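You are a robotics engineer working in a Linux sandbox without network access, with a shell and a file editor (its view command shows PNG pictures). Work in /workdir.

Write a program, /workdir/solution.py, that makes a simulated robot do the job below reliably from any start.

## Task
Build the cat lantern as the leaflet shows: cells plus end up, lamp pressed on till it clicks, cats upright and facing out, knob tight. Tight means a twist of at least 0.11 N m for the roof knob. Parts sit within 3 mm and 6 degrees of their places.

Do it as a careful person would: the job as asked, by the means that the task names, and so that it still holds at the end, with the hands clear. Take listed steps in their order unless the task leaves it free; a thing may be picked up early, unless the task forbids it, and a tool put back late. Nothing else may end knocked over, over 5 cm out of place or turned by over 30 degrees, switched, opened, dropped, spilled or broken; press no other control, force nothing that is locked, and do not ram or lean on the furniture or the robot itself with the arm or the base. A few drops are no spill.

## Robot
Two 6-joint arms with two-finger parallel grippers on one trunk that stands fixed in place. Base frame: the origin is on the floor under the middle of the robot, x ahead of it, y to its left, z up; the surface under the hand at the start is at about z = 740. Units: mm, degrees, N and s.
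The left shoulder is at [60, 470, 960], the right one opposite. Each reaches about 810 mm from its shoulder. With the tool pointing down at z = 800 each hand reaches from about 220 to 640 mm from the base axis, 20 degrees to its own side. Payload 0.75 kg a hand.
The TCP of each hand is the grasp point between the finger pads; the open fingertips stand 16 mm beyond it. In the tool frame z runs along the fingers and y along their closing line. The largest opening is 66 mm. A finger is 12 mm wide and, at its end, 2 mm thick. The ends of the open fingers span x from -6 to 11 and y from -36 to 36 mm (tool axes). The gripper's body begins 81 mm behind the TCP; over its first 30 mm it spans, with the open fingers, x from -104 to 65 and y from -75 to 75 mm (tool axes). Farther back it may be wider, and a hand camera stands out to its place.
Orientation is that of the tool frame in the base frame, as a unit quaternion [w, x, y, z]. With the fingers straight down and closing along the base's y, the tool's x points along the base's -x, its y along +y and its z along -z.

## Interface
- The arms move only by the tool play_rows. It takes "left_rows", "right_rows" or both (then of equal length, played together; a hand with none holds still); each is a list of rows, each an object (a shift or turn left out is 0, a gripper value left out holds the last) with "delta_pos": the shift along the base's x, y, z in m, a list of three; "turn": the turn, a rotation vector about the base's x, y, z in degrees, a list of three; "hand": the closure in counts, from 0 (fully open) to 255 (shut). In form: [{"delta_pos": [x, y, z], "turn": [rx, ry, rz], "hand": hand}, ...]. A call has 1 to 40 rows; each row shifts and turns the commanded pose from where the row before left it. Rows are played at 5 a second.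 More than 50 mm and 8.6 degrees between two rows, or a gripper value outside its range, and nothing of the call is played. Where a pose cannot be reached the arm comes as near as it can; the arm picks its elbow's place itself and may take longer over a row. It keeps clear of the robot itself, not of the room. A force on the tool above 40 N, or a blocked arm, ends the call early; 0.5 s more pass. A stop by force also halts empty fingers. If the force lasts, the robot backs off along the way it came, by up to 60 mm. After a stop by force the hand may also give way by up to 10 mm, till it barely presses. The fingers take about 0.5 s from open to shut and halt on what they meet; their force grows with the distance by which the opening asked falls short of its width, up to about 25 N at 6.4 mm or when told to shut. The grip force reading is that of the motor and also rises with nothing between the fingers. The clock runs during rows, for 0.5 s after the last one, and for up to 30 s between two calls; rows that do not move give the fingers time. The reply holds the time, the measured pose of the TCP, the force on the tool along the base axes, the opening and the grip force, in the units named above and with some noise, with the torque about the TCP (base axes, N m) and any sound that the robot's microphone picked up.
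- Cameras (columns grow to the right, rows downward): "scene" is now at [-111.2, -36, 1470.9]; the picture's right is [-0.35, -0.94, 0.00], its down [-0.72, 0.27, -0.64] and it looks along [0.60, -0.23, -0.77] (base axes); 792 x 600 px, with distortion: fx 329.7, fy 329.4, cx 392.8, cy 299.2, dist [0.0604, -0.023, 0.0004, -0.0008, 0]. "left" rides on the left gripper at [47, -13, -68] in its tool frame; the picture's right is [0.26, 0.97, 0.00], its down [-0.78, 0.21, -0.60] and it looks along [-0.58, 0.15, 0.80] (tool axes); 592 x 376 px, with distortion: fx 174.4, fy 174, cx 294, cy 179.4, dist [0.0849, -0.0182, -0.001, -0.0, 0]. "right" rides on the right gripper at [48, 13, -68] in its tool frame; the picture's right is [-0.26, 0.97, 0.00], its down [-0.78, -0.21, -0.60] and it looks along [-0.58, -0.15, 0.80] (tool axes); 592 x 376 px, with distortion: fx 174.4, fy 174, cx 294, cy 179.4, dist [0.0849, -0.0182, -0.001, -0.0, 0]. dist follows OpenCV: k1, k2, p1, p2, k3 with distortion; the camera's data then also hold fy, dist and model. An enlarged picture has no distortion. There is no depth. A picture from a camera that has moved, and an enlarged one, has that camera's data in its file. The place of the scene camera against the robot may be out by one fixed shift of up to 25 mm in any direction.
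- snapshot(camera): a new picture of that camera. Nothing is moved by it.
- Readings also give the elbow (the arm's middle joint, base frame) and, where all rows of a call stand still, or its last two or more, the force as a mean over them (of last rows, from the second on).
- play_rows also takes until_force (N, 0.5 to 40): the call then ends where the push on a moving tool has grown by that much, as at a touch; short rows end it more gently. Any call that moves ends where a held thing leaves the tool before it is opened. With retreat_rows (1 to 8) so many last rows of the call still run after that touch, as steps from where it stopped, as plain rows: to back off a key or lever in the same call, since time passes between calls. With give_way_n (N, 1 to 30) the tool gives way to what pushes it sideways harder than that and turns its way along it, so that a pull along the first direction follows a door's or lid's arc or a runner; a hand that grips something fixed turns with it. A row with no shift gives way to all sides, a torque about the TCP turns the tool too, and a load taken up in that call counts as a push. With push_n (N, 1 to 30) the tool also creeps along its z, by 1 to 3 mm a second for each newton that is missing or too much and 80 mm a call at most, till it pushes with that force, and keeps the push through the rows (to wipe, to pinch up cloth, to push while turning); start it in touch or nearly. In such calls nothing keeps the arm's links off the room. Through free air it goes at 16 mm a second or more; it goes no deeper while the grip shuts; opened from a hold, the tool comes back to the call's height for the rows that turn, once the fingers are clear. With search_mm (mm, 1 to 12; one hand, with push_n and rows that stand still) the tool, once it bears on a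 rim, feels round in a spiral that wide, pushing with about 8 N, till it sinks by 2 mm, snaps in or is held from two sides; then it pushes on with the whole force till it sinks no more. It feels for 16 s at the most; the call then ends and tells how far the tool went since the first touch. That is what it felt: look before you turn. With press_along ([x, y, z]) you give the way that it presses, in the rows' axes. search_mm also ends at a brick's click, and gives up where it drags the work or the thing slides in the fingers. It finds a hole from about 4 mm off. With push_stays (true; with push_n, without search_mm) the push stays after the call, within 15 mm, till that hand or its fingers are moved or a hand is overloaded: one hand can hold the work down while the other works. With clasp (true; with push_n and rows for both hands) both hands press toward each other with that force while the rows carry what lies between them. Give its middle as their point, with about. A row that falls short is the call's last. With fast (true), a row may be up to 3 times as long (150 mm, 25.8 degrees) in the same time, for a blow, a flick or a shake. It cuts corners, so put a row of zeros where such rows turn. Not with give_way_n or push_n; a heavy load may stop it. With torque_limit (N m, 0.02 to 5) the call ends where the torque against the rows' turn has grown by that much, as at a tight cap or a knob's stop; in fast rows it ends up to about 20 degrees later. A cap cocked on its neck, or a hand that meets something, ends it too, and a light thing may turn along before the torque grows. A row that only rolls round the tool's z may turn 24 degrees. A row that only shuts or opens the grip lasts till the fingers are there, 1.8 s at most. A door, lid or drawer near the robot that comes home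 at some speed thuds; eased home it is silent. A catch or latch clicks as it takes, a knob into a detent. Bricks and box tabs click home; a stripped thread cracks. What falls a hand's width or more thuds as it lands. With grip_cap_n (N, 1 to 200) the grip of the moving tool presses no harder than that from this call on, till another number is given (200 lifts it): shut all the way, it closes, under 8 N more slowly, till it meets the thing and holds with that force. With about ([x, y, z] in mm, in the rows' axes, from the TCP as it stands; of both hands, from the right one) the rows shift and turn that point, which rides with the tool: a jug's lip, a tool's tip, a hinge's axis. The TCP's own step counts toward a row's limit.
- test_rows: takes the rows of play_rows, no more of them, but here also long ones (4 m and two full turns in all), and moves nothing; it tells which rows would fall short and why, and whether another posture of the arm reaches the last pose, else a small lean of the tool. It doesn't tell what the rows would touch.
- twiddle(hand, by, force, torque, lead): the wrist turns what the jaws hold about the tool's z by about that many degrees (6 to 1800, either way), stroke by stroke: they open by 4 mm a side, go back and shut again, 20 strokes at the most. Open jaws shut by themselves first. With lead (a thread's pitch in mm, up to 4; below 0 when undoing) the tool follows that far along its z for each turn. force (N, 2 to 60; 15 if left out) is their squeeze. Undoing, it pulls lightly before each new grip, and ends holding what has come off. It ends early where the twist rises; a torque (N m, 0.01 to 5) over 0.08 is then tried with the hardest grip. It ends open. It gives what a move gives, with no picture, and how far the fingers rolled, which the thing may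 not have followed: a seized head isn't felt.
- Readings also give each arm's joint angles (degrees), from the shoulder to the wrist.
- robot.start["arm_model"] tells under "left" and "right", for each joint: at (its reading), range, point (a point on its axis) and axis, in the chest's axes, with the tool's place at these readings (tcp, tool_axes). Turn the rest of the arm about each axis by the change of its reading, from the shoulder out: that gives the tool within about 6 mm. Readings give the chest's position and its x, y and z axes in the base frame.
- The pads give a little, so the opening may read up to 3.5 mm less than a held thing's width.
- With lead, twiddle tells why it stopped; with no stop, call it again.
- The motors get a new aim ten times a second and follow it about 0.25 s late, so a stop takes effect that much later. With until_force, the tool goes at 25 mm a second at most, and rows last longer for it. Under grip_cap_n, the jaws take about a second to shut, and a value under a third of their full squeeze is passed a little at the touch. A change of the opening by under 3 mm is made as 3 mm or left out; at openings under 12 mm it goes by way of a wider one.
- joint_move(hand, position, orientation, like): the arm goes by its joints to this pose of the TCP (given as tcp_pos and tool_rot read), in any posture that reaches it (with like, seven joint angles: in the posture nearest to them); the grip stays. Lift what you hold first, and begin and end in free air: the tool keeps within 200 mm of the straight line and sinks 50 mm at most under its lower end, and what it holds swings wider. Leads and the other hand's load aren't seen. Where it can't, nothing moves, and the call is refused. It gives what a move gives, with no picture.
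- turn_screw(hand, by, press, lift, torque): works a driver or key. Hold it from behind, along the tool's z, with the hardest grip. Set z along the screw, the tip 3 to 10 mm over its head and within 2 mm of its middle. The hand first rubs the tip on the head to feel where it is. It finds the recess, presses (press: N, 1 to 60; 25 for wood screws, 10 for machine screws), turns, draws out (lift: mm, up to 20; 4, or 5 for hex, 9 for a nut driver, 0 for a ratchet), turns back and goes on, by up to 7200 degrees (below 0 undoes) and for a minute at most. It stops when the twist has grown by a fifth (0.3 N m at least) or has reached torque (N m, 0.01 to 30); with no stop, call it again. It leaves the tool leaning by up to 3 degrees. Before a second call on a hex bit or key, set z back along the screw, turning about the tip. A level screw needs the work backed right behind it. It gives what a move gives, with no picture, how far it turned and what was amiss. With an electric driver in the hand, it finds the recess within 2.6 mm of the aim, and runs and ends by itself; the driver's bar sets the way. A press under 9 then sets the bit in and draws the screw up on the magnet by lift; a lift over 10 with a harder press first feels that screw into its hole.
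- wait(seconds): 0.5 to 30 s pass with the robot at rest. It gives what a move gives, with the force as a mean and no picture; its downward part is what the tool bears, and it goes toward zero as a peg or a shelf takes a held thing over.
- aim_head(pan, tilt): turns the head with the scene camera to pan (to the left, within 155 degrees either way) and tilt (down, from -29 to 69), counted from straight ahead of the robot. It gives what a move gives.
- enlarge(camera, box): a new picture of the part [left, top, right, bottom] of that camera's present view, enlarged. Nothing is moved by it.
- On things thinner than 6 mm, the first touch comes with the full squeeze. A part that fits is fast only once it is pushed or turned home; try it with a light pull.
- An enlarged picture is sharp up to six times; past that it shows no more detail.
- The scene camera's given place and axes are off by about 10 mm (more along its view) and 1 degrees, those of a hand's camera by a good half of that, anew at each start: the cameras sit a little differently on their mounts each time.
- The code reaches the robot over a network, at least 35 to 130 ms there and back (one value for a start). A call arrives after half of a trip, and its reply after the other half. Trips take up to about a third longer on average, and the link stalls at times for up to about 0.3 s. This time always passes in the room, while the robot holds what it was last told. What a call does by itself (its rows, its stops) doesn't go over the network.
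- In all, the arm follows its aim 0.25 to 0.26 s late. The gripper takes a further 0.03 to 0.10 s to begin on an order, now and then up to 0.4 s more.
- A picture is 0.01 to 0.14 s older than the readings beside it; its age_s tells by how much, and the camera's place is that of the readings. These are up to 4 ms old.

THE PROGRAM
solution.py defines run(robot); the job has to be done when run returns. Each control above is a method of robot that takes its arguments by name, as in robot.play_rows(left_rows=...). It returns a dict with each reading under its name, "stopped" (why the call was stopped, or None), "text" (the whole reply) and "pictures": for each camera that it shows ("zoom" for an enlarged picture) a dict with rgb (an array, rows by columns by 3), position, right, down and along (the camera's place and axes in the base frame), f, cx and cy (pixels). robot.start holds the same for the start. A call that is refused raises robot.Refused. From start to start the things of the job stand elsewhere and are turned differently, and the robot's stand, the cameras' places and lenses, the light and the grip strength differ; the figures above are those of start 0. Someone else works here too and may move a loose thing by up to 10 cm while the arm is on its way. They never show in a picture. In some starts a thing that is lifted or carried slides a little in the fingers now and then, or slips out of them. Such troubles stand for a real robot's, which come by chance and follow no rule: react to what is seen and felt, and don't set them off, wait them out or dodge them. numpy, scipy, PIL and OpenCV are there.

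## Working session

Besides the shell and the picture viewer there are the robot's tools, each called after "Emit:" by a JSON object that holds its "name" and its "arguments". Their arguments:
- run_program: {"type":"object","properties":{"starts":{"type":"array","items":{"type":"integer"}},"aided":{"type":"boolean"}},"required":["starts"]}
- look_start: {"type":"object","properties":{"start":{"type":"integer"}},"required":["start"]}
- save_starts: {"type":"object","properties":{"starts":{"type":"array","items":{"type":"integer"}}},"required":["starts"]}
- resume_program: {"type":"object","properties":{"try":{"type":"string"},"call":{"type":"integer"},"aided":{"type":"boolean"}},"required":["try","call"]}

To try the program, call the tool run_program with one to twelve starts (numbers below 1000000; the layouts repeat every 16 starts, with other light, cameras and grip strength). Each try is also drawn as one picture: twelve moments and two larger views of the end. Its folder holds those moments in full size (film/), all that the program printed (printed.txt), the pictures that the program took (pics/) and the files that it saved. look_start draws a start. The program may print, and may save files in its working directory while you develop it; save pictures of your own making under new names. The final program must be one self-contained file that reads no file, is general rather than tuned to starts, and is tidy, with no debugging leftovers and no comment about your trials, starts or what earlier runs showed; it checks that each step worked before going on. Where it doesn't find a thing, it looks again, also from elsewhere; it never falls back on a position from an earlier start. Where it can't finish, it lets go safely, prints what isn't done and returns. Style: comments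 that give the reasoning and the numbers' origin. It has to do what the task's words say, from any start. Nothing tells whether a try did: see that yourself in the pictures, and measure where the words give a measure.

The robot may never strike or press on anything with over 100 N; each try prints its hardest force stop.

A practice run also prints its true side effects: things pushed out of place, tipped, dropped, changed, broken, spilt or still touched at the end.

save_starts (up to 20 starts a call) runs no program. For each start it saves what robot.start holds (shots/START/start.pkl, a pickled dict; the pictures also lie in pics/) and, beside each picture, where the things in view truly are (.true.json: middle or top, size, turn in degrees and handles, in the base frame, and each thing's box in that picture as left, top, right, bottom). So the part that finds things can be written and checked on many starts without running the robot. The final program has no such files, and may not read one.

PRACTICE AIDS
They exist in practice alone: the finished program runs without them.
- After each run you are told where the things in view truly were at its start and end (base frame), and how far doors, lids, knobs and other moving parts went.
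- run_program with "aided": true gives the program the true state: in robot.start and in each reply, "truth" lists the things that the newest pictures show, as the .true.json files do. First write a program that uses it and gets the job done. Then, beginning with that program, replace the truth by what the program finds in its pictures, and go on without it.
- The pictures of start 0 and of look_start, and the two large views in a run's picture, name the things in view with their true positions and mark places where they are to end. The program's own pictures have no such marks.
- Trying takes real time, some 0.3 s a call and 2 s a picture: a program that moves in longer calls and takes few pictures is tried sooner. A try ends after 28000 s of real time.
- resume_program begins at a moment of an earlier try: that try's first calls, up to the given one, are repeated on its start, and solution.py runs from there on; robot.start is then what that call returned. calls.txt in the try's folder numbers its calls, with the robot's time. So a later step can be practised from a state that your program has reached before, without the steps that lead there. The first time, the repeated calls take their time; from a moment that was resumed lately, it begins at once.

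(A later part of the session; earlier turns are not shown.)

```bash
cd /workdir && cat src/70_building.py
```

```text
# ---------------------------------------------------------------- building

class Lost(Trouble):
    """A part is not where it was thought to be."""

    def __init__(self, part):
        super().__init__(f'the {part.kind.name} is not where it was')
        self.part = part


def doubt_in_hand(part, shift, angle):
    """A held part's covariance.  Between the pads it can slide, and swing about their closing line."""
    J = transfer(pose(-PINCH) @ part.T)
    return J @ spread((shift, 0.6, shift), (0.8, angle, 2)) @ J.T


def guided(seat, bearers, height):
    """A seat, shifted and turned as far as its guides stand off their own seats at a height over it."""
    if not bearers:
        return seat
    meant = np.concatenate([around([*b.seat[:2, 3], seat[2, 3] + height], (3, 3, 0)) for b in bearers])
    found = np.concatenate([carry(b.T @ inv(b.seat), points) for b, points in zip(bearers, meant.reshape(-1, 8, 3))])
    a, b = ((points - points.mean(0)) @ [1, 1j, 0] for points in (meant, found))
    yaw = np.angle((b * a.conj()).sum()) / RAD
    return pose(found.mean(0) * [1, 1, 0]) @ at(yaw=yaw) @ pose(-meant.mean(0) * [1, 1, 0]) @ seat


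def nearest_turn(part, seat):
    """The seat, turned as the part's shape allows to where the part is."""
    return min(seat @ part.kind.turns, key=lambda T: norm(T[:3, 0] - part.T[:3, 0]))


def sits(part, seat):
    """Whether a part is at its seat, within the task's 3 mm and 6 degrees."""
    kind, seat = part.kind, nearest_turn(part, seat)
    miss = change_of(seat, part.T)
    heights = (carry(part.T, part.points) - carry(seat, part.points))[:, 2] - kind.proud / 2
    # A cell shows little of its ends, so its height is measured less well.
    return (norm(miss[:2]) < 2.5 and norm(miss[3:5]) < 5 and (abs(miss[5]) < 6 or kind.folds == 24)
            and np.abs(heights).max() < 3 + kind.proud / 2 + (kind is CELLS))


class Builder:
    """Takes the parts one by one to their seats, and checks each move by sight and touch."""

    def __init__(self, robot):
        self.bench = Bench(robot)
        self.undone = [kind.name for kind, seats in STEPS for _ in seats] + ['tightening the knob']

    def holder(self, part):
        """The arm whose fingers still hold a part.  The pads give by up to 3.5 mm, on the thin panels by 1.2."""
        return next((arm for arm in self.bench.arms
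                     if part.parent is arm.tool and arm.width > max(part.width - 5, 0.8)), None)

    def check_held(self, part):
        if self.holder(part) is None:
            raise Lost(part)

    def measure_held(self, arm, part, bearers=(), focus=None):
        """Measures a part in the hand: first as if it had stayed put, then as if it had slid."""
        self.check_held(part)
        guesses = [(part.T, doubt_in_hand(part, *doubt)) for doubt in ((0.7, 0.8), (2, 4), (5, 14))]
        if not self.bench.measure(arm, part, guesses, bearers, focus):
            raise Trouble(f'the {part.kind.name} cannot be made out in the hand')
        if norm(change_of(guesses[0][0], part.T)[3:]) > 15:
            raise Trouble(f'the {part.kind.name} has turned in the fingers')

    def take(self, arm, part, grip, width, most=200):
        """With the open hand BACK mm from a part: measures it, reaches for it and shuts the fingers.

        Returns the part's pose in the tool's frame.
        """
        cov = part.cov
        for last in (False, False, True):
            if not self.bench.measure(arm, part, [(part.T, cov), (part.T, 9 * cov)]):
                raise Lost(part)
            miss = change_of(arm.tool.T, part.place() @ grip @ at(z=-BACK))
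            if norm(miss[:3]) > 20 or norm(miss[3:]) > 15:
                raise Trouble(f'the {part.kind.name} has moved')
            if last or norm(miss[:2]) < 2.5 and norm(miss[3:]) < 4:
                break
            arm.slide(part.place() @ grip @ at(z=-BACK))
        goal = part.place() @ grip
        arm.slide(goal @ at(z=-14), 8)
        ahead = np.zeros(3)
        for slack in (1.4, 1.4, 1.7, 2, 2.5, 3):
            stopped = arm.slide(goal @ pose(ahead), 8, free=False)['stopped']
            miss = change_of(goal, arm.tool.T)
            #dbg dbg('  reached',ahead,miss,arm.force)
            if stopped or norm(miss[:3]) < slack:
                break
            # About half of a miss is chance.  The rest is made up for, but by too little to press hard.
            ahead = np.clip(ahead - miss[:3] / 2, -4, 4)
        if norm(miss[:3]) < 3:
            if part.kind is PANELS and width > 10:
                # A flat panel offers 3 mm of edge, so the tips feel for the ground; and it must not buckle.
                arm.slide(goal @ pose(ahead + Z * 2), 2, free=False, push=2)
                miss, most = change_of(goal, arm.tool.T), 8
            arm.grip(0, most)
            #dbg dbg('gripped',part.kind.name,arm.width,change_of(goal,arm.tool.T),arm.force)
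            if max(width - 4, 0.8) < arm.width < width + 1.5:
                # The pads centre the part and square it to themselves.
                return inv(nudged(grip, miss * [1, 0, 1, 0, 1, 0]))
            arm.grip(opened(width))
        arm.slide(goal @ at(z=-BACK), free=False)
        raise Trouble(f'the fingers did not get hold of the {part.kind.name}')

    def come_near(self, arm, T, width):
        """Brings an arm's open hand BACK mm from a tool pose, with the other arm out of the way."""
        self.bench.rest(self.bench.other(arm))
        arm.grip(opened(width))
        self.bench.travel(arm, arm.joints(T @ at(z=-BACK)))

    def pick(self, part, arm, grip, width):
        """Takes a part and lifts it clear of its neighbours."""
        self.come_near(arm, part.T @ grip, width)
        part.cov = doubt_at(part, (2, 2, 0.7), (1.5, 1.5, 3))
        held = self.take(arm, part, grip, width)
        rise = headroom(part.kind, part.T, self.bench.room([part]))
        part.parent, part.T, part.width, part.astray = arm.tool, held, width, True
        arm.slide(shifted(arm.tool.T, Z * rise), 7)
        self.check_held(part)

    def let_go(self, arm, part):
        arm.grip(opened(part.width))
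        part.attach(None)
        arm.slide(arm.tool.T @ at(z=-BACK), 8, free=False)

    def hand_over(self, giver, part, meeting, grip, width):
        """Passes a part to the other hand.  The giver opens only once the taker has hold of it."""
        bench, taker = self.bench, self.bench.other(giver)
        bench.travel(giver, giver.joints(meeting))
        self.measure_held(giver, part)
        taker.grip(opened(width))
        bench.travel(taker, taker.joints(part.place() @ grip @ at(z=-BACK)))
        part.cov = doubt_at(part, 1.5, 0.7)
        held = self.take(taker, part, grip, width)
        giver.grip(opened(part.width))
        part.parent, part.T, part.width = taker.tool, held, width
        giver.slide(giver.tool.T @ at(z=-BACK - 20), 10)
        self.measure_held(taker, part)

    def set_down(self, arm, part, spot):
        """Stands a held part on the board, pressing lightly so that it surely bears there."""
        self.bench.travel(arm, arm.joints(shifted(spot, Z * 25) @ inv(part.T)))
        self.measure_held(arm, part)
        arm.slide(shifted(spot, Z * 5) @ inv(part.T), 6)
        arm.slide(shifted(spot, -Z) @ inv(part.T), 2, free=False, push=1)
        #dbg dbg('SET DOWN',part.kind.name,change_of(spot,part.place()),arm.force)
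        self.let_go(arm, part)
        part.T = at(*part.T[:2, 3], 0, bearing(part.T[:3, 0]))

    def read_cat(self, arm, panel):
        """Shows a held panel's faces to the scene camera, and turns its frame to match the cat."""
        bench = self.bench
        point = np.array([-100, bench.deck.T[1, 3] + 120 * arm.sign, 200])
        toward = unit(bench.eye.T[:3, 3] - point)
        turns = pointing(*np.mgrid[0:360:20, 0:121:15, 0:360:20].reshape(3, -1))
        joints = arm.joints(pose(point - turns @ carry(panel.T, PANEL.middle), turns))
        # The hand has to stay beside the panel or behind it.
        costs = strain(arm, joints) + np.where(turns[..., 2] @ toward > -0.4, 0, np.inf)
        for face in (panel.T[:3, 0], -panel.T[:3, 0]):
            k = np.argmin(costs + (angle_between(turns @ face, toward) / 20) ** 2)
            bench.travel(arm, joints[k])
            self.measure_held(arm, panel)
            view = bench.look(None, carry(panel.place(), panel.points))
            others = [thing for thing in bench.solids() if thing is not panel]
            likeness = [cat_likeness(view, Part(PANELS, panel.place() @ flip), others) for flip in FLIPS]
            #dbg dbg('CAT',np.array(likeness)); keep(view,[panel],others,'cat')
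            if max(likeness) > 0.55:
                panel.T, panel.unread = panel.T @ FLIPS[np.argmax(likeness)], False
                return
        raise Trouble('the cat on a panel cannot be made out')

    def guides(self, kind, seat):
        """The seated parts that guide a part to this seat."""
        found = [p for p in self.bench.parts
                 if p.kind is kind.bearer and norm((p.seat - seat)[:2, 3]) < kind.shape.radius]
        for part in found:
            part.cov = spread(0.3, (0.8, 0.8, 1)) if part.kind is POSTS else spread((1, 1, 0.5), (0.5, 0.5, 1))
        return found

    def lower(self, arm, part, seat, drop):
        """Brings a held part over its seat and lets it down, feeling and looking whether it goes in."""
        bench, kind, ahead, touches = self.bench, part.kind, np.zeros(3), 0

        def aim(height):
            """The pictures may be a millimetre off; so after two vain touches the aim goes round at that distance."""
            aside = heading(137 * touches) * (touches > 1 and kind is not KNOBS)
            return shifted(guided(seat, self.guides(kind, seat), height), Z * height + aside)

        def reached():
            return (part.place() - seat)[2, 3]

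        def sink(height, pace, push=0):
            """Goes toward a height over the seat; returns the height that the part has reached."""
            free = min(height, reached()) > kind.entry + 2
            arm.slide(shifted(aim(height), ahead * (height < kind.entry + 2)) @ inv(part.T), pace, free, push)
            self.check_held(part)
            #dbg dbg('  down',height,push,(part.place()-aim(height))[:3,3],arm.force)
            return reached()

        def in_line(slack):
            """Looks at the part's lower end, and tells whether it is within slack mm of its way down."""
            lowest = carry(part.place(), part.points[part.points[:, 2] < 8])
            focus = np.r_[lowest, around(carry(seat, Z * kind.entry), 16)]
            self.measure_held(arm, part, self.guides(kind, seat), focus)
            miss = change_of(aim(reached()), part.place())
            #dbg dbg('  line',miss,reached())
            return norm(miss[:2]) < slack and norm(miss[3:]) < 4

        def goes_in():
            """Each move strays by half a millimetre, so a few light pushes also feel round for the way in."""
            if sink(kind.caught + 0.5, 2) < kind.caught:
                return True
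            ahead[:2] = np.clip(ahead[:2] + (aim(kind.caught) - part.place())[:2, 3] / 2, -2, 2)
            return any(sink(kind.caught + 1.5 - push, 2, push) < kind.caught for push in (2, 3, 4))

        def goes_home():
            """A part that sticks deep in its guides slides on when it is let go; near their top it would fall out."""
            bottom = kind.proud + drop
            for height in (*np.arange(kind.caught - 9, bottom + 6, -18), bottom):
                if sink(height, 4) > height + 6:
                    return reached() < kind.caught - 12
            for push in () if drop else (2, 5):
                if sink(bottom - 1, 2, push) < bottom + 1:
                    break
            return True

        rise = max(headroom(kind, seat, bench.room()), kind.entry + 8) + 6
        bench.travel(arm, arm.joints(aim(rise) @ inv(part.T)))
        self.measure_held(arm, part, self.guides(kind, seat))
        for _ in range(7):
            # The thread takes the knob at a touch, and it would then lift the roof; so it is only shifted.
            hooked = touches * (kind is KNOBS)
            sink(kind.caught if hooked else kind.entry + 5, 6)
            if hooked or in_line(2.5):
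                if (goes_in() and in_line(1.8 + hooked / 3 if kind is KNOBS else 3)
                        and reached() < kind.caught + 1.5 and goes_home()):
                    return
                #dbg dbg('BLOCKED',kind.name)
                touches += 1
                bench.follow_board()
        sink(rise, 6)
        raise Trouble(f'the {kind.name} does not go into its seat')

    def check_seated(self, arm, part, seat, height):
        """Measures a part that was let go: first as if it sat right, this high over its seat, then as if it did not."""
        self.bench.follow_board()
        guide = guided(seat, self.guides(part.kind, seat), 0)
        guesses = [(shifted(guide, Z * (height + rise - 1)), spread((shift, shift, rise), angle))
                   for shift, rise, angle in ((0.6, 1, 1), (2, 8, 5))]
        if not self.bench.measure(arm, part, guesses):
            raise Lost(part)
        #dbg dbg('SEATED',part.kind.name,change_of(seat,part.T))
        if not sits(part, seat):
            raise Trouble(f'the {part.kind.name} does not sit right')

    def bring(self, part, ways):
        """Takes a held part to its seat, or to a spot on the way; by the other hand where that is better."""
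        bench, kind = self.bench, part.kind
        for more in (1, 0, 0, 0):
            self.check_held(part)
            arm, grip = self.holder(part), inv(part.T)
            bench.rest(bench.other(arm))
            if part.unread and part.width < 10:
                return self.read_cat(arm, part)
            direct, (_, k, d) = best_of(place_efforts(arm, bench.room(), kind, ways.seat, grip[None], part.width))
            relayed, stop = best_of(ways.relay(arm, grip[None], part.width))
            passing = ways.meeting(arm, grip, part.width, more) if min(direct, relayed) > PASSING else (np.inf,)
            #dbg dbg('bring',arm.side,direct,kind.drops[d],relayed,passing[0])
            if passing[0] < min(direct, relayed):
                self.hand_over(arm, part, *passing[1:])
            elif relayed < direct:
                return self.set_down(arm, part, ways.spots[stop[0]] @ kind.turns[stop[2]])
            elif np.isfinite(direct):
                seat = ways.seat @ kind.turns[k]
                self.lower(arm, part, seat, kind.drops[d])
                if kind is KNOBS:
                    # It hangs loosely on the stud's end till the thread has taken it.
                    self.turn_knob(arm, part.place()[:3, 3], -1)
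                self.let_go(arm, part)
                return self.check_seated(arm, part, seat, kind.proud)
            else:
                break
        raise Trouble(f'no hand can bring the {kind.name} to its place')

    def clicked(self):
        return any(word in sound for arm in self.bench.arms for sound in arm.sounds for word in ('snap', 'click'))

    def snap_lamp(self, lamp, seat):
        """Presses ever harder on the lamp's disc, with a fingertip on each side of its boss, till it clicks."""
        bench = self.bench
        # The disc is 8 mm thick, and the tips stand 16 mm beyond the TCP.
        turns = np.array([pointing(azimuth, tilt, roll - azimuth) for tilt in (0, 2, 4, 7, 11)
                          for azimuth in range(0, 360, 30 if tilt else 360) for roll in range(0, 360, 15)])
        poses = pose(carry(lamp.T, Z * 8) - turns @ [PINCH[0], 0, 16], turns)
        moves = [(0, 0, True), (0, BACK, True)]
        costs = np.array([effort(arm, bench.room([lamp]), poses, 16, moves) for arm in bench.arms])
        cost, (a, k) = best_of(costs + angle_between(turns[..., 2], -Z) / 2)
        if np.isinf(cost):
            raise Trouble('no hand reaches the lamp from above')
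        arm, before = bench.arms[a], lamp.T
        #dbg dbg('UPON',arm.side,cost,angle_between(poses[k,:3,2],-Z))
        self.come_near(arm, poses[k], 16)
        if not bench.measure(arm, lamp, [(lamp.T, spread((0.7, 0.7, 1.5), 1))]):
            raise Lost(lamp)
        touch = shifted(poses[k], (lamp.T - before)[:3, 3])
        arm.slide(touch @ at(z=-14), 8)
        arm.slide(touch, 4, free=False)
        # Push fits take up to 45 N.
        for force in range(16, 49, 4):
            stopped = arm.follow([arm.joints(touch @ at(z=1))] * 4, False, force)['stopped']
            #dbg dbg('  press',force,change_of(touch,arm.tool.T)[:3],arm.force,arm.sounds)
            if stopped or self.clicked():
                break
        arm.slide(touch @ at(z=-BACK), 8, free=False)
        self.check_seated(arm, lamp, seat, 0)
        if not self.clicked() and (force < 36 or (lamp.T - seat)[2, 3] > LAMPS.proud / 2):
            raise Trouble('the lamp does not click home')

    def turn_knob(self, arm, axis, way):
        """Turns the held knob by one stroke, pushing lightly; returns whether it has met the roof."""
        path = stroke(arm, axis, arm.tool.T, way)
        stopped = len(path) and arm.follow(path, False, 3, torque_limit=0.1 if way < 0 else 0.5)['stopped']
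        #dbg dbg('STROKE',arm.side,len(path)*8,axis,arm.q,arm.twist,arm.force,str(stopped)[:20])
        return bool(stopped) or arm.twist > 0.1

    def wring_knob(self, arm, axis):
        """Turns the held knob on by single degrees, pressing the roof into the frame; returns whether it is tight."""
        twists = []
        for q in arm.joints(screwed(arm.tool.T, axis, -np.arange(25))):
            arm.send([arm.command_for(q, push=5)])
            twists.append(arm.twist)
            #dbg dbg('  twist',arm.twist,arm.tool.T[:3,3],arm.force)
            # The wrist's friction adds about 0.06 N m to a reading and its noise 0.03, so a mean of
            # 0.22 over three readings is safely over the 0.11 that is asked.
            if sum(twists[-3:]) > 3 * 0.22:
                # The twist has taken the roof to the end of its play.  Unpressed, it follows back to the middle.
                arm.follow(arm.joints(screwed(arm.tool.T, axis, np.arange(1, 4))), False)
                return True
        return False

    def tighten_knob(self, knob):
        """Screws the knob down, stroke by stroke: some six turns.  The last degrees get a grip of their own."""
        bench, way, down, knob.width = self.bench, -1, False, KNOBS.widths[0]
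        for _ in range(45):
            knob.T, knob.cov = at(*knob.T[:3, 3]), spread((0.7, 0.7, 1), 1)
            try:
                arm, grip = best_stroke(bench, knob, way, down)
                self.come_near(arm, knob.T @ grip, knob.width)
                # At 12 N the pads slip on the knob at under 0.2 N m, which spares the thread.
                held = self.take(arm, knob, grip, knob.width, 200 if down or way > 0 else 12)
                axis, height = (arm.tool.T @ held)[:3, 3], (knob.T - knob.seat)[2, 3]
                #dbg dbg('KNOB',height,angle_between(knob.T[:3,2],Z),'lean',angle_between(arm.tool.T[:3,2],-Z),down)
                tight = down and self.wring_knob(arm, axis)
                down = not down and (self.turn_knob(arm, axis, way) or height < 0.7) and way < 0
                self.let_go(arm, knob)
                # If it is tight but high, it or the roof is askew, and it is backed off by a stroke.
                way = 1 if tight else -1
                if tight:
                    self.check_seated(arm, knob, knob.seat, 0)
                    if (knob.T - knob.seat)[2, 3] < 2:
                        return
            except Trouble:
                #dbg dbg('TROUBLE knob',traceback.format_exc()[-120:])
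                self.shun()
        raise Trouble('the knob does not get tight')

    def shun(self):
        """Has the arms keep away from the postures in which they last worked."""
        for arm in self.bench.arms:
            if arm.goal is not None and norm(arm.goal - self.bench.rest_joints(arm)) > 0:
                arm.shunned.append(arm.goal)

    def note_fall(self, part):
        """Takes a part that has slipped to lie straight below."""
        points = carry(part.place(), part.points)
        fall = max((points[:, 2] - self.bench.room().height(points)).min(), 0)
        part.parent, part.T = None, shifted(part.place(), -Z * fall)

    def seek(self, lost, seat):
        """Finds a part anew: where it was, in its seat, back in its holder, or anywhere else."""
        bench, kind = self.bench, lost.kind
        bench.parts.remove(lost)
        hints = [Part(kind, T) for T in (lost.T, shifted(seat, Z * kind.proud), lost.home) if T is not None]
        if kind is PANELS:
            # A panel that tips in its rack leans by about 40 degrees over an end of the slot.
            hints += [Part(kind, pose(carry(lost.home, PANEL.middle) + [0, 16.5 * side, 5.5], turn(X * -40 * side))
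                           @ pose(-PANEL.middle)) for side in (1, -1)]
        part, = bench.find([kind], hints)
        part.home, part.astray, part.unread = lost.home, True, kind is PANELS

    def recover(self, trouble, seat):
        """Readies another try, in other postures.  What has slipped or been moved is sought anew."""
        #dbg dbg('TROUBLE',trouble)
        self.shun()
        lost = trouble.part if isinstance(trouble, Lost) and not self.holder(trouble.part) else None
        for arm in self.bench.arms:
            for part in self.bench.parts:
                if part.parent is arm.tool and not self.holder(part):
                    # The fingers may have shut again on a thin end of it.
                    arm.grip(opened(part.width))
                    self.note_fall(part)
                    lost = part
        for arm in self.bench.arms:
            self.bench.get_clear(arm)
        if lost:
            self.seek(lost, seat)

    def advance(self, ordered):
        """Takes a part a stage nearer to the first of these seats; returns whether it is there and fast."""
        bench, kind, seat = self.bench, ordered[0].kind, ordered[0].seat
        spare = [p for p in bench.parts if p.kind is kind and p.seat is None]
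        astray = [p for p in spare if p.astray]
        for part in astray:
            if part.parent is None and sits(part, seat):
                if kind is LAMPS and not self.clicked():
                    self.snap_lamp(part, seat)
                part.seat, part.astray = nearest_turn(part, seat), False
                return True
        ways = Ways(bench, kind, seat, bench.room(astray), parking(bench, kind) if kind.stands else [])
        part = next((p for p in astray if p.parent), None)
        if part is None:
            # A part that has strayed goes first, unless it is hemmed in till others are gone.
            plans = [ways] + ordered[1:]
            choice = astray and choose(bench, plans, astray) or choose(bench, plans, spare)
            if not choice:
                raise Trouble(f'no hand can bring a {kind.name} to its place')
            part, *how = choice
            #dbg dbg('CHOSE',kind.name,part.middle(),how[0].side,'tilt',angle_between(how[1][:3,2],-Z),carry(how[1],PINCH))
            self.pick(part, *how)
        self.bring(part, ways)
        return False

    def fill(self, ordered):
        """Puts a part in the first of these seats, in as many stages and tries as that takes, up to 16."""
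        reason = Trouble(f'a {ordered[0].kind.name} does not get to its seat')
        #dbg mark(self.bench)
        for _ in range(16):
            try:
                if self.advance(ordered):
                    return
            except Trouble as trouble:
                reason = trouble
                self.recover(trouble, ordered[0].seat)
        raise reason

    def survey(self):
        """Finds the board, calibrates both arms against it, and finds the parts that have no fixed place."""
        bench = self.bench
        bench.find_board()
        for arm in bench.arms:
            bench.calibrate(arm)
            bench.rest(arm)
        bench.find([CELLS, CELLS, CELLS, LAMPS, DIFFUSERS, ROOFS, KNOBS])

    def build(self):
        bench = self.bench
        self.survey()
        for kind, seats in STEPS:
            #dbg seats=[s for s in seats if kind not in SKIP and not any(p.seat is not None and p.kind is kind and norm((p.seat-s)[:3,3])<1 for p in bench.parts)]
            #dbg if not seats: continue
            ordered = in_order(bench, kind, seats)
            while ordered:
                self.fill(ordered)
                ordered.pop(0)
                self.undone.remove(kind.name)
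                for arm in bench.arms:
                    arm.shunned.clear()
        self.tighten_knob(next(part for part in bench.parts if part.kind is KNOBS))

    def withdraw(self):
        """Sets down what is still held, on a free spot if that can be reached, and clears the hands."""
        bench = self.bench
        for arm in bench.arms:
            for part in [p for p in bench.parts if self.holder(p) is arm]:
                spots = [spot @ at(yaw=yaw) for spot in parking(bench, part.kind) for yaw in range(0, 360, 15)]
                spots = np.reshape(spots, (-1, 4, 4))
                cost, k = best_of(effort(arm, bench.room(), spots @ inv(part.T), part.width, letting_down(25, 0)))
                with suppress(Trouble):
                    if np.isfinite(cost):
                        self.set_down(arm, part, spots[k])
                if part.parent:
                    self.let_go(arm, part)
        for arm in bench.arms:
            with suppress(Trouble):
                bench.rest(arm)


def run(robot):
    builder = Builder(robot)
    try:
        builder.build()
        print('The lantern is built.')
    except (Trouble, robot.Refused) as trouble:
        #dbg dbg('GAVE UP',trouble)
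        print(f'Stopped: {trouble}.  Not done:', ', '.join(builder.undone))
    builder.withdraw()
```

```bash
cd /workdir && cat src/65_planning.py src/50_room.py src/52_parts.py
```

```text
# ---------------------------------------------------------------- choosing grips
# The kit lies mostly on the left and the lantern on the right, and with the tool upright
# neither arm reaches both.  So every grip is rated for each arm where a part lies and where it
# belongs.  If no one grip serves for both, the part is set down on the way and taken anew, or
# passed from hand to hand.

GAP = 12             # the open fingers are this much wider than the part
BACK = 40            # the fingers come and go by this much along their length
PASSING = 6          # what passing a part costs, against about 1 for leaning the tool by 30 degrees
RELAY = 3.5          # what setting it down and taking it anew costs
LEAD = 1.25          # the pitch of the knob's thread, as on any M8 stud


def opened(width):
    """Openings under 12 mm are reached by way of wider ones, so they are not asked for."""
    return np.clip(width + GAP, 15, WIDEST)


def strain(arm, q):
    """What a posture costs: joints near their ends, a twisted wrist, and having failed in it before.

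    As the elbow straightens from about 58 degrees, the soft joints hold the tool ever less well.
    """
    slack = room_in_joints(q)
    cost = (np.maximum(10 - slack, 0) ** 2 / 40 + np.maximum(58 - q[..., 2], 0) ** 2 / 70
            + (np.abs(q[..., 3]) + np.abs(q[..., 5])) / 300
            + sum(4 * (np.abs(q - failed).max(-1) < 15) for failed in arm.shunned))
    return np.where(slack > 0, cost, np.inf)


def effort(arm, room, poses, widths, moves):
    """What it costs to work at each of these tool poses; infinite where the arm cannot.

    moves lists the way there and back as (rise, mm back along the tool, whether the hand is open).
    """
    shape, poses = poses.shape[:-2], poses.reshape(-1, 4, 4)
    widths = np.broadcast_to(widths, shape).ravel()
    legs = [shifted(poses @ at(z=-back), Z * rise) for rise, back, _ in moves]
    q = np.array([arm.joints(leg) for leg in legs])
    cost = strain(arm, q).max(0) + (angle_between(poses[:, :3, 2], -Z) / 30) ** 2
    # Near a straight wrist a short move would whirl the forearm round.
    cost[np.ptp(q, axis=0).max(1) > 40] = np.inf
    good = np.isfinite(cost)
    for margins, fine in (((1, 2, 5), np.inf), ((2, 4, 8), 8), ((3, 6, 12), 1.5), ((5, 9, 16), 0.7)):
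        for leg, joints, (_, _, is_open) in zip(legs, q, moves):
            for width in np.unique(widths):
                mine = good & (widths == width)
                good[mine] = room.takes_hand(leg[mine], arm.side, opened(width) if is_open else width, margins)
            good[good] = room.clear(leg[good] @ arm.wrist(joints[good]), FOREARM_POINTS, 16)
        cost[~good] += fine
    return cost.reshape(shape)


def headroom(kind, T, room):
    """How far a part must rise from a pose to be 8 mm clear of everything."""
    points = carry(T, kind.points)
    return max(20, (room.height(points, 8) - points[:, 2]).max() + 8)


def pick_efforts(arm, room, part):
    """The cost of taking a part, for each of its grips and each turn that maps it on itself."""
    kind = part.kind
    rise = headroom(kind, part.T, room)
    moves = [(0, 0, True), (0, BACK / 2, True), (0, BACK, True), (rise / 2, 0, False), (rise, 0, False)]
    poses = part.T @ kind.turns @ kind.grips[:, None]
    return effort(arm, room, poses, kind.widths[:, None], moves) + kind.costs[:, None]


def letting_down(rise, drop):
    """The moves that bring a part down from the height rise, let it go at the height drop and back away."""
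    return [(rise, 0, False), ((rise + drop) / 2, 0, False), *((drop, back, True) for back in (0, BACK / 2, BACK))]


def place_efforts(arm, room, kind, seat, grips, widths):
    """The cost of seating a part, for each of these grips, each turn and each height of letting go."""
    rise = max(headroom(kind, seat, room), kind.entry + 8)
    poses = seat @ kind.turns @ grips[:, None]
    return np.stack([effort(arm, room, poses, np.reshape(widths, (-1, 1)), letting_down(rise, kind.proud + drop))
                     + drop / 10 for drop in kind.drops], -1)


def parking(bench, kind):
    """Two free spots on the board where a part can stand, as near to both shoulders as may be."""
    x, y = np.array([BOARD_X, BOARD_Y]) - 6 - kind.shape.high[:2].max()
    spots = np.array([at(a, b) for a in np.arange(-x, x, 15) for b in np.arange(-y, y, 15)])
    spots = spots[bench.room().clear(spots, kind.points * [1, 1, 0] + Z * 11, 20)]
    found = []
    for spot in sorted(spots, key=lambda T: max(norm((T - arm.stand)[:2, 3]) for arm in bench.arms)):
        if len(found) < 2 and all(norm(spot - other) > 60 for other in found):
            found.append(spot)
    return found


def best_of(costs):
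    """The least cost in a table, and where it stands."""
    return (costs.min(), np.unravel_index(costs.argmin(), costs.shape)) if costs.size else (np.inf, None)


def hands_apart(other, T, side, width):
    """The least distance from a hand to the points of another.  The palm's points lie far apart, so it needs more."""
    tips, roots, palm = hand_points(side, width)
    gaps = other.query(carry(T, np.concatenate([tips, roots, palm])), distance_upper_bound=22)[0]
    return (np.minimum(gaps, 22) - np.repeat([0, 4, 12], [len(tips), len(roots), len(palm)])).min()


class Ways:
    """What it costs to bring a part to one seat from any grip, with up to two passes."""

    def __init__(self, bench, kind, seat, room, spots=()):
        self.bench, self.kind, self.seat, self.known = bench, kind, seat, {}
        direct = {arm: place_efforts(arm, room, kind, seat, kind.grips, kind.widths).min((1, 2)) + kind.costs
                  for arm in bench.arms}
        self.spots, self.room = spots, room if spots else None
        self.onward = [RELAY + min((pick_efforts(arm, room, Part(kind, spot)).min(1) + direct[arm]).min()
                                   for arm in direct) for spot in spots]
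        for arm in direct:
            relayed = self.relay(arm, kind.grips, kind.widths).min((0, 2), initial=np.inf)
            direct[arm] = np.minimum(direct[arm], relayed + kind.costs)
        # A first guess at the passes: two hands need about a right angle between them.
        axes = (kind.turns @ kind.grips[:, None])[..., :3, 2]
        apart = np.einsum('ik,jtk->ijt', axes[:, 0], axes).min(2)
        passing = np.where((apart < 0.6) & (kind.costs < LAST_RESORT), PASSING + 1.5 * (1 + apart) ** 2, np.inf)
        self.hoped = [direct]
        for _ in range(2):
            self.hoped.append({arm: np.minimum(direct[arm], (passing + self.hoped[-1][bench.other(arm)]).min(1))
                               for arm in direct})

    def relay(self, arm, grips, widths):
        """The cost of going on by way of each spot, for each of these grips and each turn."""
        costs = [effort(arm, self.room, spot @ self.kind.turns @ grips[:, None], np.reshape(widths, (-1, 1)),
                        letting_down(25, 0)) + onward for spot, onward in zip(self.spots, self.onward)]
        return np.reshape(costs, (-1, len(grips), self.kind.folds))

    def cost(self, arm, g, passes=2):
        """The cost from holding a part by its grip number g."""
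        if (arm, g, passes) not in self.known:
            cost = self.hoped[0][arm][g]
            if self.hoped[passes][arm][g] < cost:
                cost = min(cost, self.meeting(arm, self.kind.grips[g], self.kind.widths[g], passes - 1)[0])
            self.known[arm, g, passes] = cost
        return self.known[arm, g, passes]

    def meeting(self, giver, grip, width, more=1):
        """The best pass, with so many more to follow at most: cost, giver's tool pose, taker's grip and width."""
        bench, kind, taker = self.bench, self.kind, self.bench.other(giver)
        turns = kind.turns[::1 + kind.folds // 24]
        grips = (turns @ kind.grips[:, None]).reshape(-1, 4, 4)
        hoped = np.repeat(np.where(kind.costs < LAST_RESORT, self.hoped[more][taker], np.inf), len(turns))
        near = np.flatnonzero(np.isfinite(hoped) & (grips[:, :3, 2] @ grip[:3, 2] < 0.6))
        grips, hoped, numbers = grips[near], hoped[near], near // len(turns)
        # The hands meet midway between the shoulders, each from its own side, at any spin about that line.
        across = unit(grips[:, :3, 2] - grip[:3, 2]) * giver.sign
        side = unit(np.cross(across, grips[:, :3, 2] + grip[:3, 2] + 0.01 * grip[:3, 0]))
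        middle = (grips[:, :3] @ [*PINCH, 1] + carry(grip, PINCH)) / 2
        spins = pose([-70, bench.deck.T[1, 3], 200], about(1, np.arange(0, 360, 20)))
        places = spins @ inv(pose(middle, np.stack([side, across, np.cross(side, across)], -1)))[:, None]
        tools = {giver: places @ grip, taker: places @ grips[:, None]}
        postures = sum(strain(arm, arm.joints(T)) + strain(arm, arm.joints(T @ at(z=-BACK))) / 2
                       + np.maximum(T[..., 2, 2], 0) * 4 for arm, T in tools.items())
        costs = PASSING + postures.min(1, initial=np.inf) / 2
        hand = [cKDTree(carry(grip, np.concatenate(hand_points(giver.side, w)))) for w in (width, opened(width))]
        room, best = bench.room(), (np.inf,)
        for k in np.argsort(costs + hoped):
            if costs[k] + hoped[k] >= best[0]:
                break
            # First the taker's open hand comes, then the giver's opens and goes.
            gap, held, spin = 9, kind.widths[numbers[k]], postures[k].argmin()
            for given, G, w in ((0, grips[k], held), (0, grips[k], opened(held)), (1, grips[k], held),
                                (0, grips[k] @ at(z=-15), opened(held)),
                                (1, shifted(grips[k], 15 * grip[:3, 2]), held)):
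                gap = min(gap, hands_apart(hand[given], G, taker.side, w)) if gap > 2 else gap
            cost = costs[k] + (9 - gap) ** 2 / 8
            if gap > 2 and cost + hoped[k] < best[0] and all(
                    room.takes_hand(T[k, spin, None], arm.side, WIDEST, (20, 20, 20))[0] for arm, T in tools.items()):
                cost += self.cost(taker, numbers[k], more)
                if cost < best[0]:
                    best = (cost, tools[giver][k, spin], grips[k], held)
        return best


def in_order(bench, kind, seats):
    """The ways to some seats, in an order that leaves the hand room at all of them.

    It is found backward: the last seat is the one that is easiest with all the others filled.
    """
    seats, ordered = list(seats), []
    spare = [p for p in bench.parts if p.kind is kind and p.seat is None]
    while seats:
        ways = [Ways(bench, kind, seat, bench.room(spare * (not ordered), [
            Part(kind, other) for other in seats if other is not seat])) for seat in seats]
        last = np.argmin([min(costs.min() for costs in w.hoped[0].values()) for w in ways])
        ordered.insert(0, ways[last])
        del seats[last]
    return ordered


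def choose(bench, ordered, parts):
    """Which of some parts to take for the first of these seats, the arm, the grip and its width; or nothing."""
    ways, kind = ordered[0], ordered[0].kind
    # A part that is hemmed in now may be free later, so the later seats count on room all round.
    room = bench.room(parts)
    later = np.array([[min(*((costs[arm].min(1) + w.hoped[2][arm]).min() for arm in costs), 50) for w in ordered]
                      for costs in ({arm: pick_efforts(arm, room, p) for arm in bench.arms} for p in parts)])[:, 1:]
    options = []
    for k, part in enumerate(parts):
        rest, room = np.delete(later, k, 0), bench.room([part])
        rest = rest[linear_sum_assignment(rest)].sum()
        for arm in bench.arms:
            options += [(rest + costs.min(), part, arm, g, costs.argmin())
                        for g, costs in enumerate(pick_efforts(arm, room, part))]
    best = (np.inf,)
    for cost, part, arm, g, t in sorted(options, key=lambda o: o[0] + ways.hoped[2][o[2]][o[3]]):
        if cost + ways.hoped[2][arm][g] >= best[0] or len(ways.known) > 60 and np.isfinite(best[0]):
            break
        if cost + ways.cost(arm, g) < best[0]:
            best = (cost + ways.cost(arm, g), part, arm, kind.turns[t] @ kind.grips[g], kind.widths[g])
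    return best[1:]


def screwed(T, axis, angles):
    """A pose, carried along the knob's thread by these angles.  Below 0 they screw the knob on."""
    return pose(axis + Z * angles[:, None] * LEAD / 360, about(2, angles)) @ pose(-axis) @ T


def stroke(arm, axis, T, way):
    """Joint readings that take the tool from a pose round the knob's axis, as far as the arm works well.

    A leaning tool swings the wrist out and in.  Near a straight elbow, friction would turn that
    into a rise that lifts the loose roof; so the elbow then has to stay more bent.
    """
    q = arm.joints(screwed(T, axis, np.arange(0, 321, 8) * way))
    bent = q[1:, 2] > 42 + min(angle_between(T[:3, 2], -Z), 13)
    good = bent & (room_in_joints(q[1:]) > 5) & (np.abs(np.diff(q, axis=0)).max(1) < 20)
    return q[1:1 + np.argmin(np.r_[good, False])]


def best_stroke(bench, knob, way, short):
    """The arm and the grip that turn the knob farthest or, for a short turn, that stir shoulder and elbow least."""
    def merit(arm, grip):
        T = knob.T @ grip
        path = np.r_[[arm.joints(T)], stroke(arm, knob.T[:3, 3], T, way)]
        if len(path) < 5:
            return -np.inf
        gain = -2 * np.ptp(path[:3, 1:3], axis=0).max() if short else len(path)
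        cost = angle_between(T[:3, 2], -Z) + strain(arm, path[0]) + strain(arm, arm.joints(T @ at(z=-BACK)))
        return gain - cost / 4

    grips = pinches(KNOB_RIM, 0, (0, -8, 8, -16, 16, -25, 25, -35, 35), range(0, 360, 5))
    best = max(((arm, grip) for arm in bench.arms for grip, _, _ in grips), key=lambda option: merit(*option))
    if np.isinf(merit(*best)):
        raise Trouble('no hand can turn the knob')
    return best
# ---------------------------------------------------------------- keeping clear

def sprinkled(shape, gap):
    """Points all over a shape, about gap mm apart."""
    points = []
    for a, b, c in shape.triangles:
        steps = np.linspace(0, 1, int(2 * max(norm(b - a), norm(c - a), norm(c - b)) / gap) + 2)
        u, v = (w[np.add.outer(steps, steps) < 1.001, None] for w in np.meshgrid(steps, steps))
        points.append(a + u * (b - a) + v * (c - a))
    points = np.concatenate([shape.triangles.reshape(-1, 3), *points])
    return points[np.unique(np.floor(points / gap), axis=0, return_index=True)[1]]


TIP_POINTS = sprinkled(FINGERS[0], 3)
TIP_POINTS = TIP_POINTS[TIP_POINTS[:, 2] > -16]
ROOT_POINTS = sprinkled(FINGERS[0], 8)
ROOT_POINTS = ROOT_POINTS[ROOT_POINTS[:, 2] < -14]
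PALM_POINTS = {side: sprinkled(shape, 12) for side, shape in PALMS.items()}
FOREARM_POINTS = sprinkled(LOWER_ARM, 22)


def hand_points(side, width):
    """Points on the fingers' ends, on their roots and on the rest of the hand."""
    pairs = [np.r_[p + Y * width / 2, p * [1, -1, 1] - Y * width / 2] for p in (TIP_POINTS, ROOT_POINTS)]
    return [*pairs, PALM_POINTS[side]]


class Room:
    """The height of what stands on the table, in tenths of a mm on a millimetre grid in the board's frame."""

    CORNER, SIZE = np.array([-480, -760]), (900, 1520)

    def __init__(self, things):
        heights = np.full(self.SIZE[::-1], 10 * TABLE_Z, np.int16)
        triangles = np.concatenate([carry(t.place(), t.shape.triangles) for t in things])
        normals = np.cross(triangles[:, 1] - triangles[:, 0], triangles[:, 2] - triangles[:, 0])
        triangles = triangles[normals[:, 2] > 1e-6]
        spots = np.round((triangles[..., :2] - self.CORNER) * 16).astype(np.int32)
        tops = triangles[..., 2].max(1)
        for k in np.argsort(tops):
            cv2.fillConvexPoly(heights, spots[k], round(10 * tops[k]), cv2.LINE_8, 4)
        self.grown = {0: heights}

    def height(self, points, margin=0):
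        """The greatest height within margin mm of each point."""
        if margin not in self.grown:
            less = max(m for m in self.grown if m < margin)
            disc = cv2.getStructuringElement(cv2.MORPH_ELLIPSE, (2 * (margin - less) + 1,) * 2)
            self.grown[margin] = cv2.dilate(self.grown[less], disc)
        u, v = (np.clip((points[..., k] - self.CORNER[k] + 0.5).astype(np.int32), 0, self.SIZE[k] - 1) for k in (0, 1))
        return self.grown[margin][v, u] / np.float32(10)

    def clear(self, poses, points, margin):
        """For each pose, whether these points of its frame stay margin mm beside everything, or half that over it."""
        poses = poses.astype(np.float32)
        placed = np.float32(points) @ poses[:, :3, :3].transpose(0, 2, 1) + poses[:, None, :3, 3]
        return (placed[..., 2] > self.height(placed, margin) + margin / 2).all(1)

    def takes_hand(self, poses, side, width, margins):
        """For each tool pose, whether the fingers' ends, their roots and the palm keep their margins."""
        good = np.ones(len(poses), bool)
        for points, margin in zip(hand_points(side, width), margins):
            good[good] = self.clear(poses[good], points, margin)
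        return good
# ---------------------------------------------------------------- the kinds of parts

ALL_ROUND = [*range(-165, 181, 15), -7, 7]
FROM_ABOVE = [*range(-30, 31, 15), -7, 7]
KNOB_RIM = Z * 17
UP = np.zeros(3)         # the tilt of a part that stands upright
LAST_RESORT = 10         # the cost of a grip that serves only to get a part off the ground


def pinches(point, width, tilts, yaws=(0,), cost=0):
    """Grips at a point of a part: the tool's pose in the part's frame, the width and a cost.

    The fingers close along the part's y, turned by a yaw; at tilt 0 they come from above.
    """
    turns = np.array([about(2, yaw) @ about(1, 180 - tilt) for yaw in yaws for tilt in tilts])
    return [(G, width, cost) for G in pose(point - turns @ PINCH, turns)]


def by_the_edges(side, lean):
    """The grip on a panel that lies flat, with the fingers' ends halfway down its edges."""
    beyond = 5 * np.cos(lean * RAD) + 5.1 * abs(np.sin(lean * RAD))
    return pinches(PANEL.middle - X * side * beyond, 46.4, [90 * side + lean], cost=LAST_RESORT + abs(lean) / 10)


class Kind:
    """A shape, how often it repeats in a turn about its z, and the ways to lie and to be held.

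    From the height entry over its seat it may first touch the lantern; below caught it is surely
    guided, by parts of the kind bearer or else by the base.  Let go, it stays proud mm over its
    seat; it may be let go at any of the heights in drops over that.
    """

    def __init__(self, name, shape, folds, rests, grips, entry, caught, bearer=None, proud=0, drops=(0,)):
        self.name, self.shape, self.folds = name, shape, folds
        self.entry, self.caught, self.bearer, self.proud, self.drops = entry, caught, bearer, proud, drops
        self.points = sprinkled(shape, 3)
        self.turns = pose(R=about(2, np.arange(folds) * 360 / folds))
        self.rests = [about(2, yaw) @ turn(tilt) for tilt, yaws in rests for yaw in yaws]
        self.stands = rests[0][0] is UP
        self.grips, self.widths, self.costs = (np.array(column) for column in zip(*grips))


class Part(Frame):
    """A part; home is its pose in its holder, if it comes in one.

    It is astray once it has left the place where it was laid out, till it has a seat.  A panel that
    has fallen is unread till its cat has been seen, since its outline tells neither face nor end.
    """

    def __init__(self, kind, T, at_home=False):
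        super().__init__(T, shape=kind.shape)
        self.kind, self.points, self.home = kind, kind.points, T if at_home else None
        self.seat, self.width, self.astray, self.unread = None, None, False, False

    def middle(self):
        return carry(self.place(), self.shape.middle)


CELLS = Kind('cell', CELL, 24, [(UP, [0]), (Y * 90, range(0, 360, 15))],
             [g for z in (41, 25, 10) for g in pinches(Z * z, 14, ALL_ROUND)]
             + pinches(Z * 45, 14, range(-15, 16, 5), cost=1), 18, 14.2)
LAMPS = Kind('lamp', LAMP, 24, [(UP, [0]), (Y * 148, range(0, 360, 30))],
             [g for tilt in FROM_ABOVE for g in pinches(Z * (15 + abs(tilt) / 16), 20, [tilt])]
             + pinches(Z * 6.3, 46, ALL_ROUND, cost=2), 7, 3.4, proud=1.3)
DIFFUSERS = Kind('diffuser', DIFFUSER, 24, [(UP, [0]), (Y * 180, [0]), (Y * 90, range(0, 360, 20))],
                 pinches(Z * 9, 27, ALL_ROUND), 11.3, 6.5, LAMPS)
POSTS = Kind('post', POST, 3, [(Y * 90, range(0, 360, 12)), (UP, [0])],
             [g for z in (74, 50, 26) for g in pinches(Z * z, 17, ALL_ROUND, range(0, 120, 15))], 12, 7.9)
PANELS = Kind('panel', PANEL, 1, [(Y * 90, range(0, 180, 12))],
              [g for y, z in ((0, 61), (-12, 62), (12, 62), (-14, 44), (14, 44), (-14, 26), (14, 26))
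               for g in pinches(Y * y + Z * z, 3, ALL_ROUND + [-52, -37, -22, 22, 37, 52], (90, -90), abs(y) / 30)]
              + [g for side in (1, -1) for lean in FROM_ABOVE for g in by_the_edges(side, lean)],
              79.1, 69, POSTS, drops=(0, 8, 16))
FRAMES = Kind('top frame', FRAME, 6, [(UP, range(0, 60, 5))],
              pinches(X * CORNER * np.cos(30 * RAD) + Z * 5.5, 10, FROM_ABOVE, (90, -90)), 7, 2.5, POSTS)
ROOFS = Kind('roof', ROOF, 6, [(UP, range(0, 60, 5))], pinches(Z * 41.5, 27.7, FROM_ABOVE, [30]), 6.5, 2.8, FRAMES)
KNOBS = Kind('knob', KNOB, 24, [(UP, [0]), (Y * 180, [0]), (Y * 90, range(0, 360, 20)), (Y * 68, range(0, 360, 20))],
             pinches(KNOB_RIM, 26.6, ALL_ROUND), 9.3, 9, ROOFS, proud=7.5)

# The leaflet's steps: the parts' poses in the finished lantern.  A panel's cat is on its -x face.
STEPS = [(CELLS, [at(yaw=120 * k) @ at(CUP, 0, 8.5) for k in range(3)]),
         (LAMPS, [at(z=59.6)]),
         (DIFFUSERS, [at(z=67.9)]),
         (POSTS, [at(yaw=30 + 60 * k) @ at(CORNER, 0, 8.6) for k in range(6)]),
         (PANELS, [at(yaw=60 * k) @ at(CORNER * np.cos(30 * RAD), 0, 20.4, 180) for k in range(6)]),
         (FRAMES, [at(z=92.5)]),
         (ROOFS, [at(z=93.7)]),
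         (KNOBS, [at(z=141.3)])]


# The turns that leave a panel's outline as it is.
FLIPS = [pose(PANEL.middle, turn(axis * 180)) @ pose(-PANEL.middle) for axis in (0 * X, X, Y, Z)]


def kit_in_holders():
    """The parts that come in holders of their own.  The panels lean back in their racks' play."""
    return [Part(FRAMES, at(*FRAME_REST), True), *(Part(POSTS, at(*p, 1, -90), True) for p in POST_HOLDERS),
            *(Part(PANELS, pose((*p, 0.3), turn(Y * 2.3)), True) for p in PANEL_RACKS)]
```

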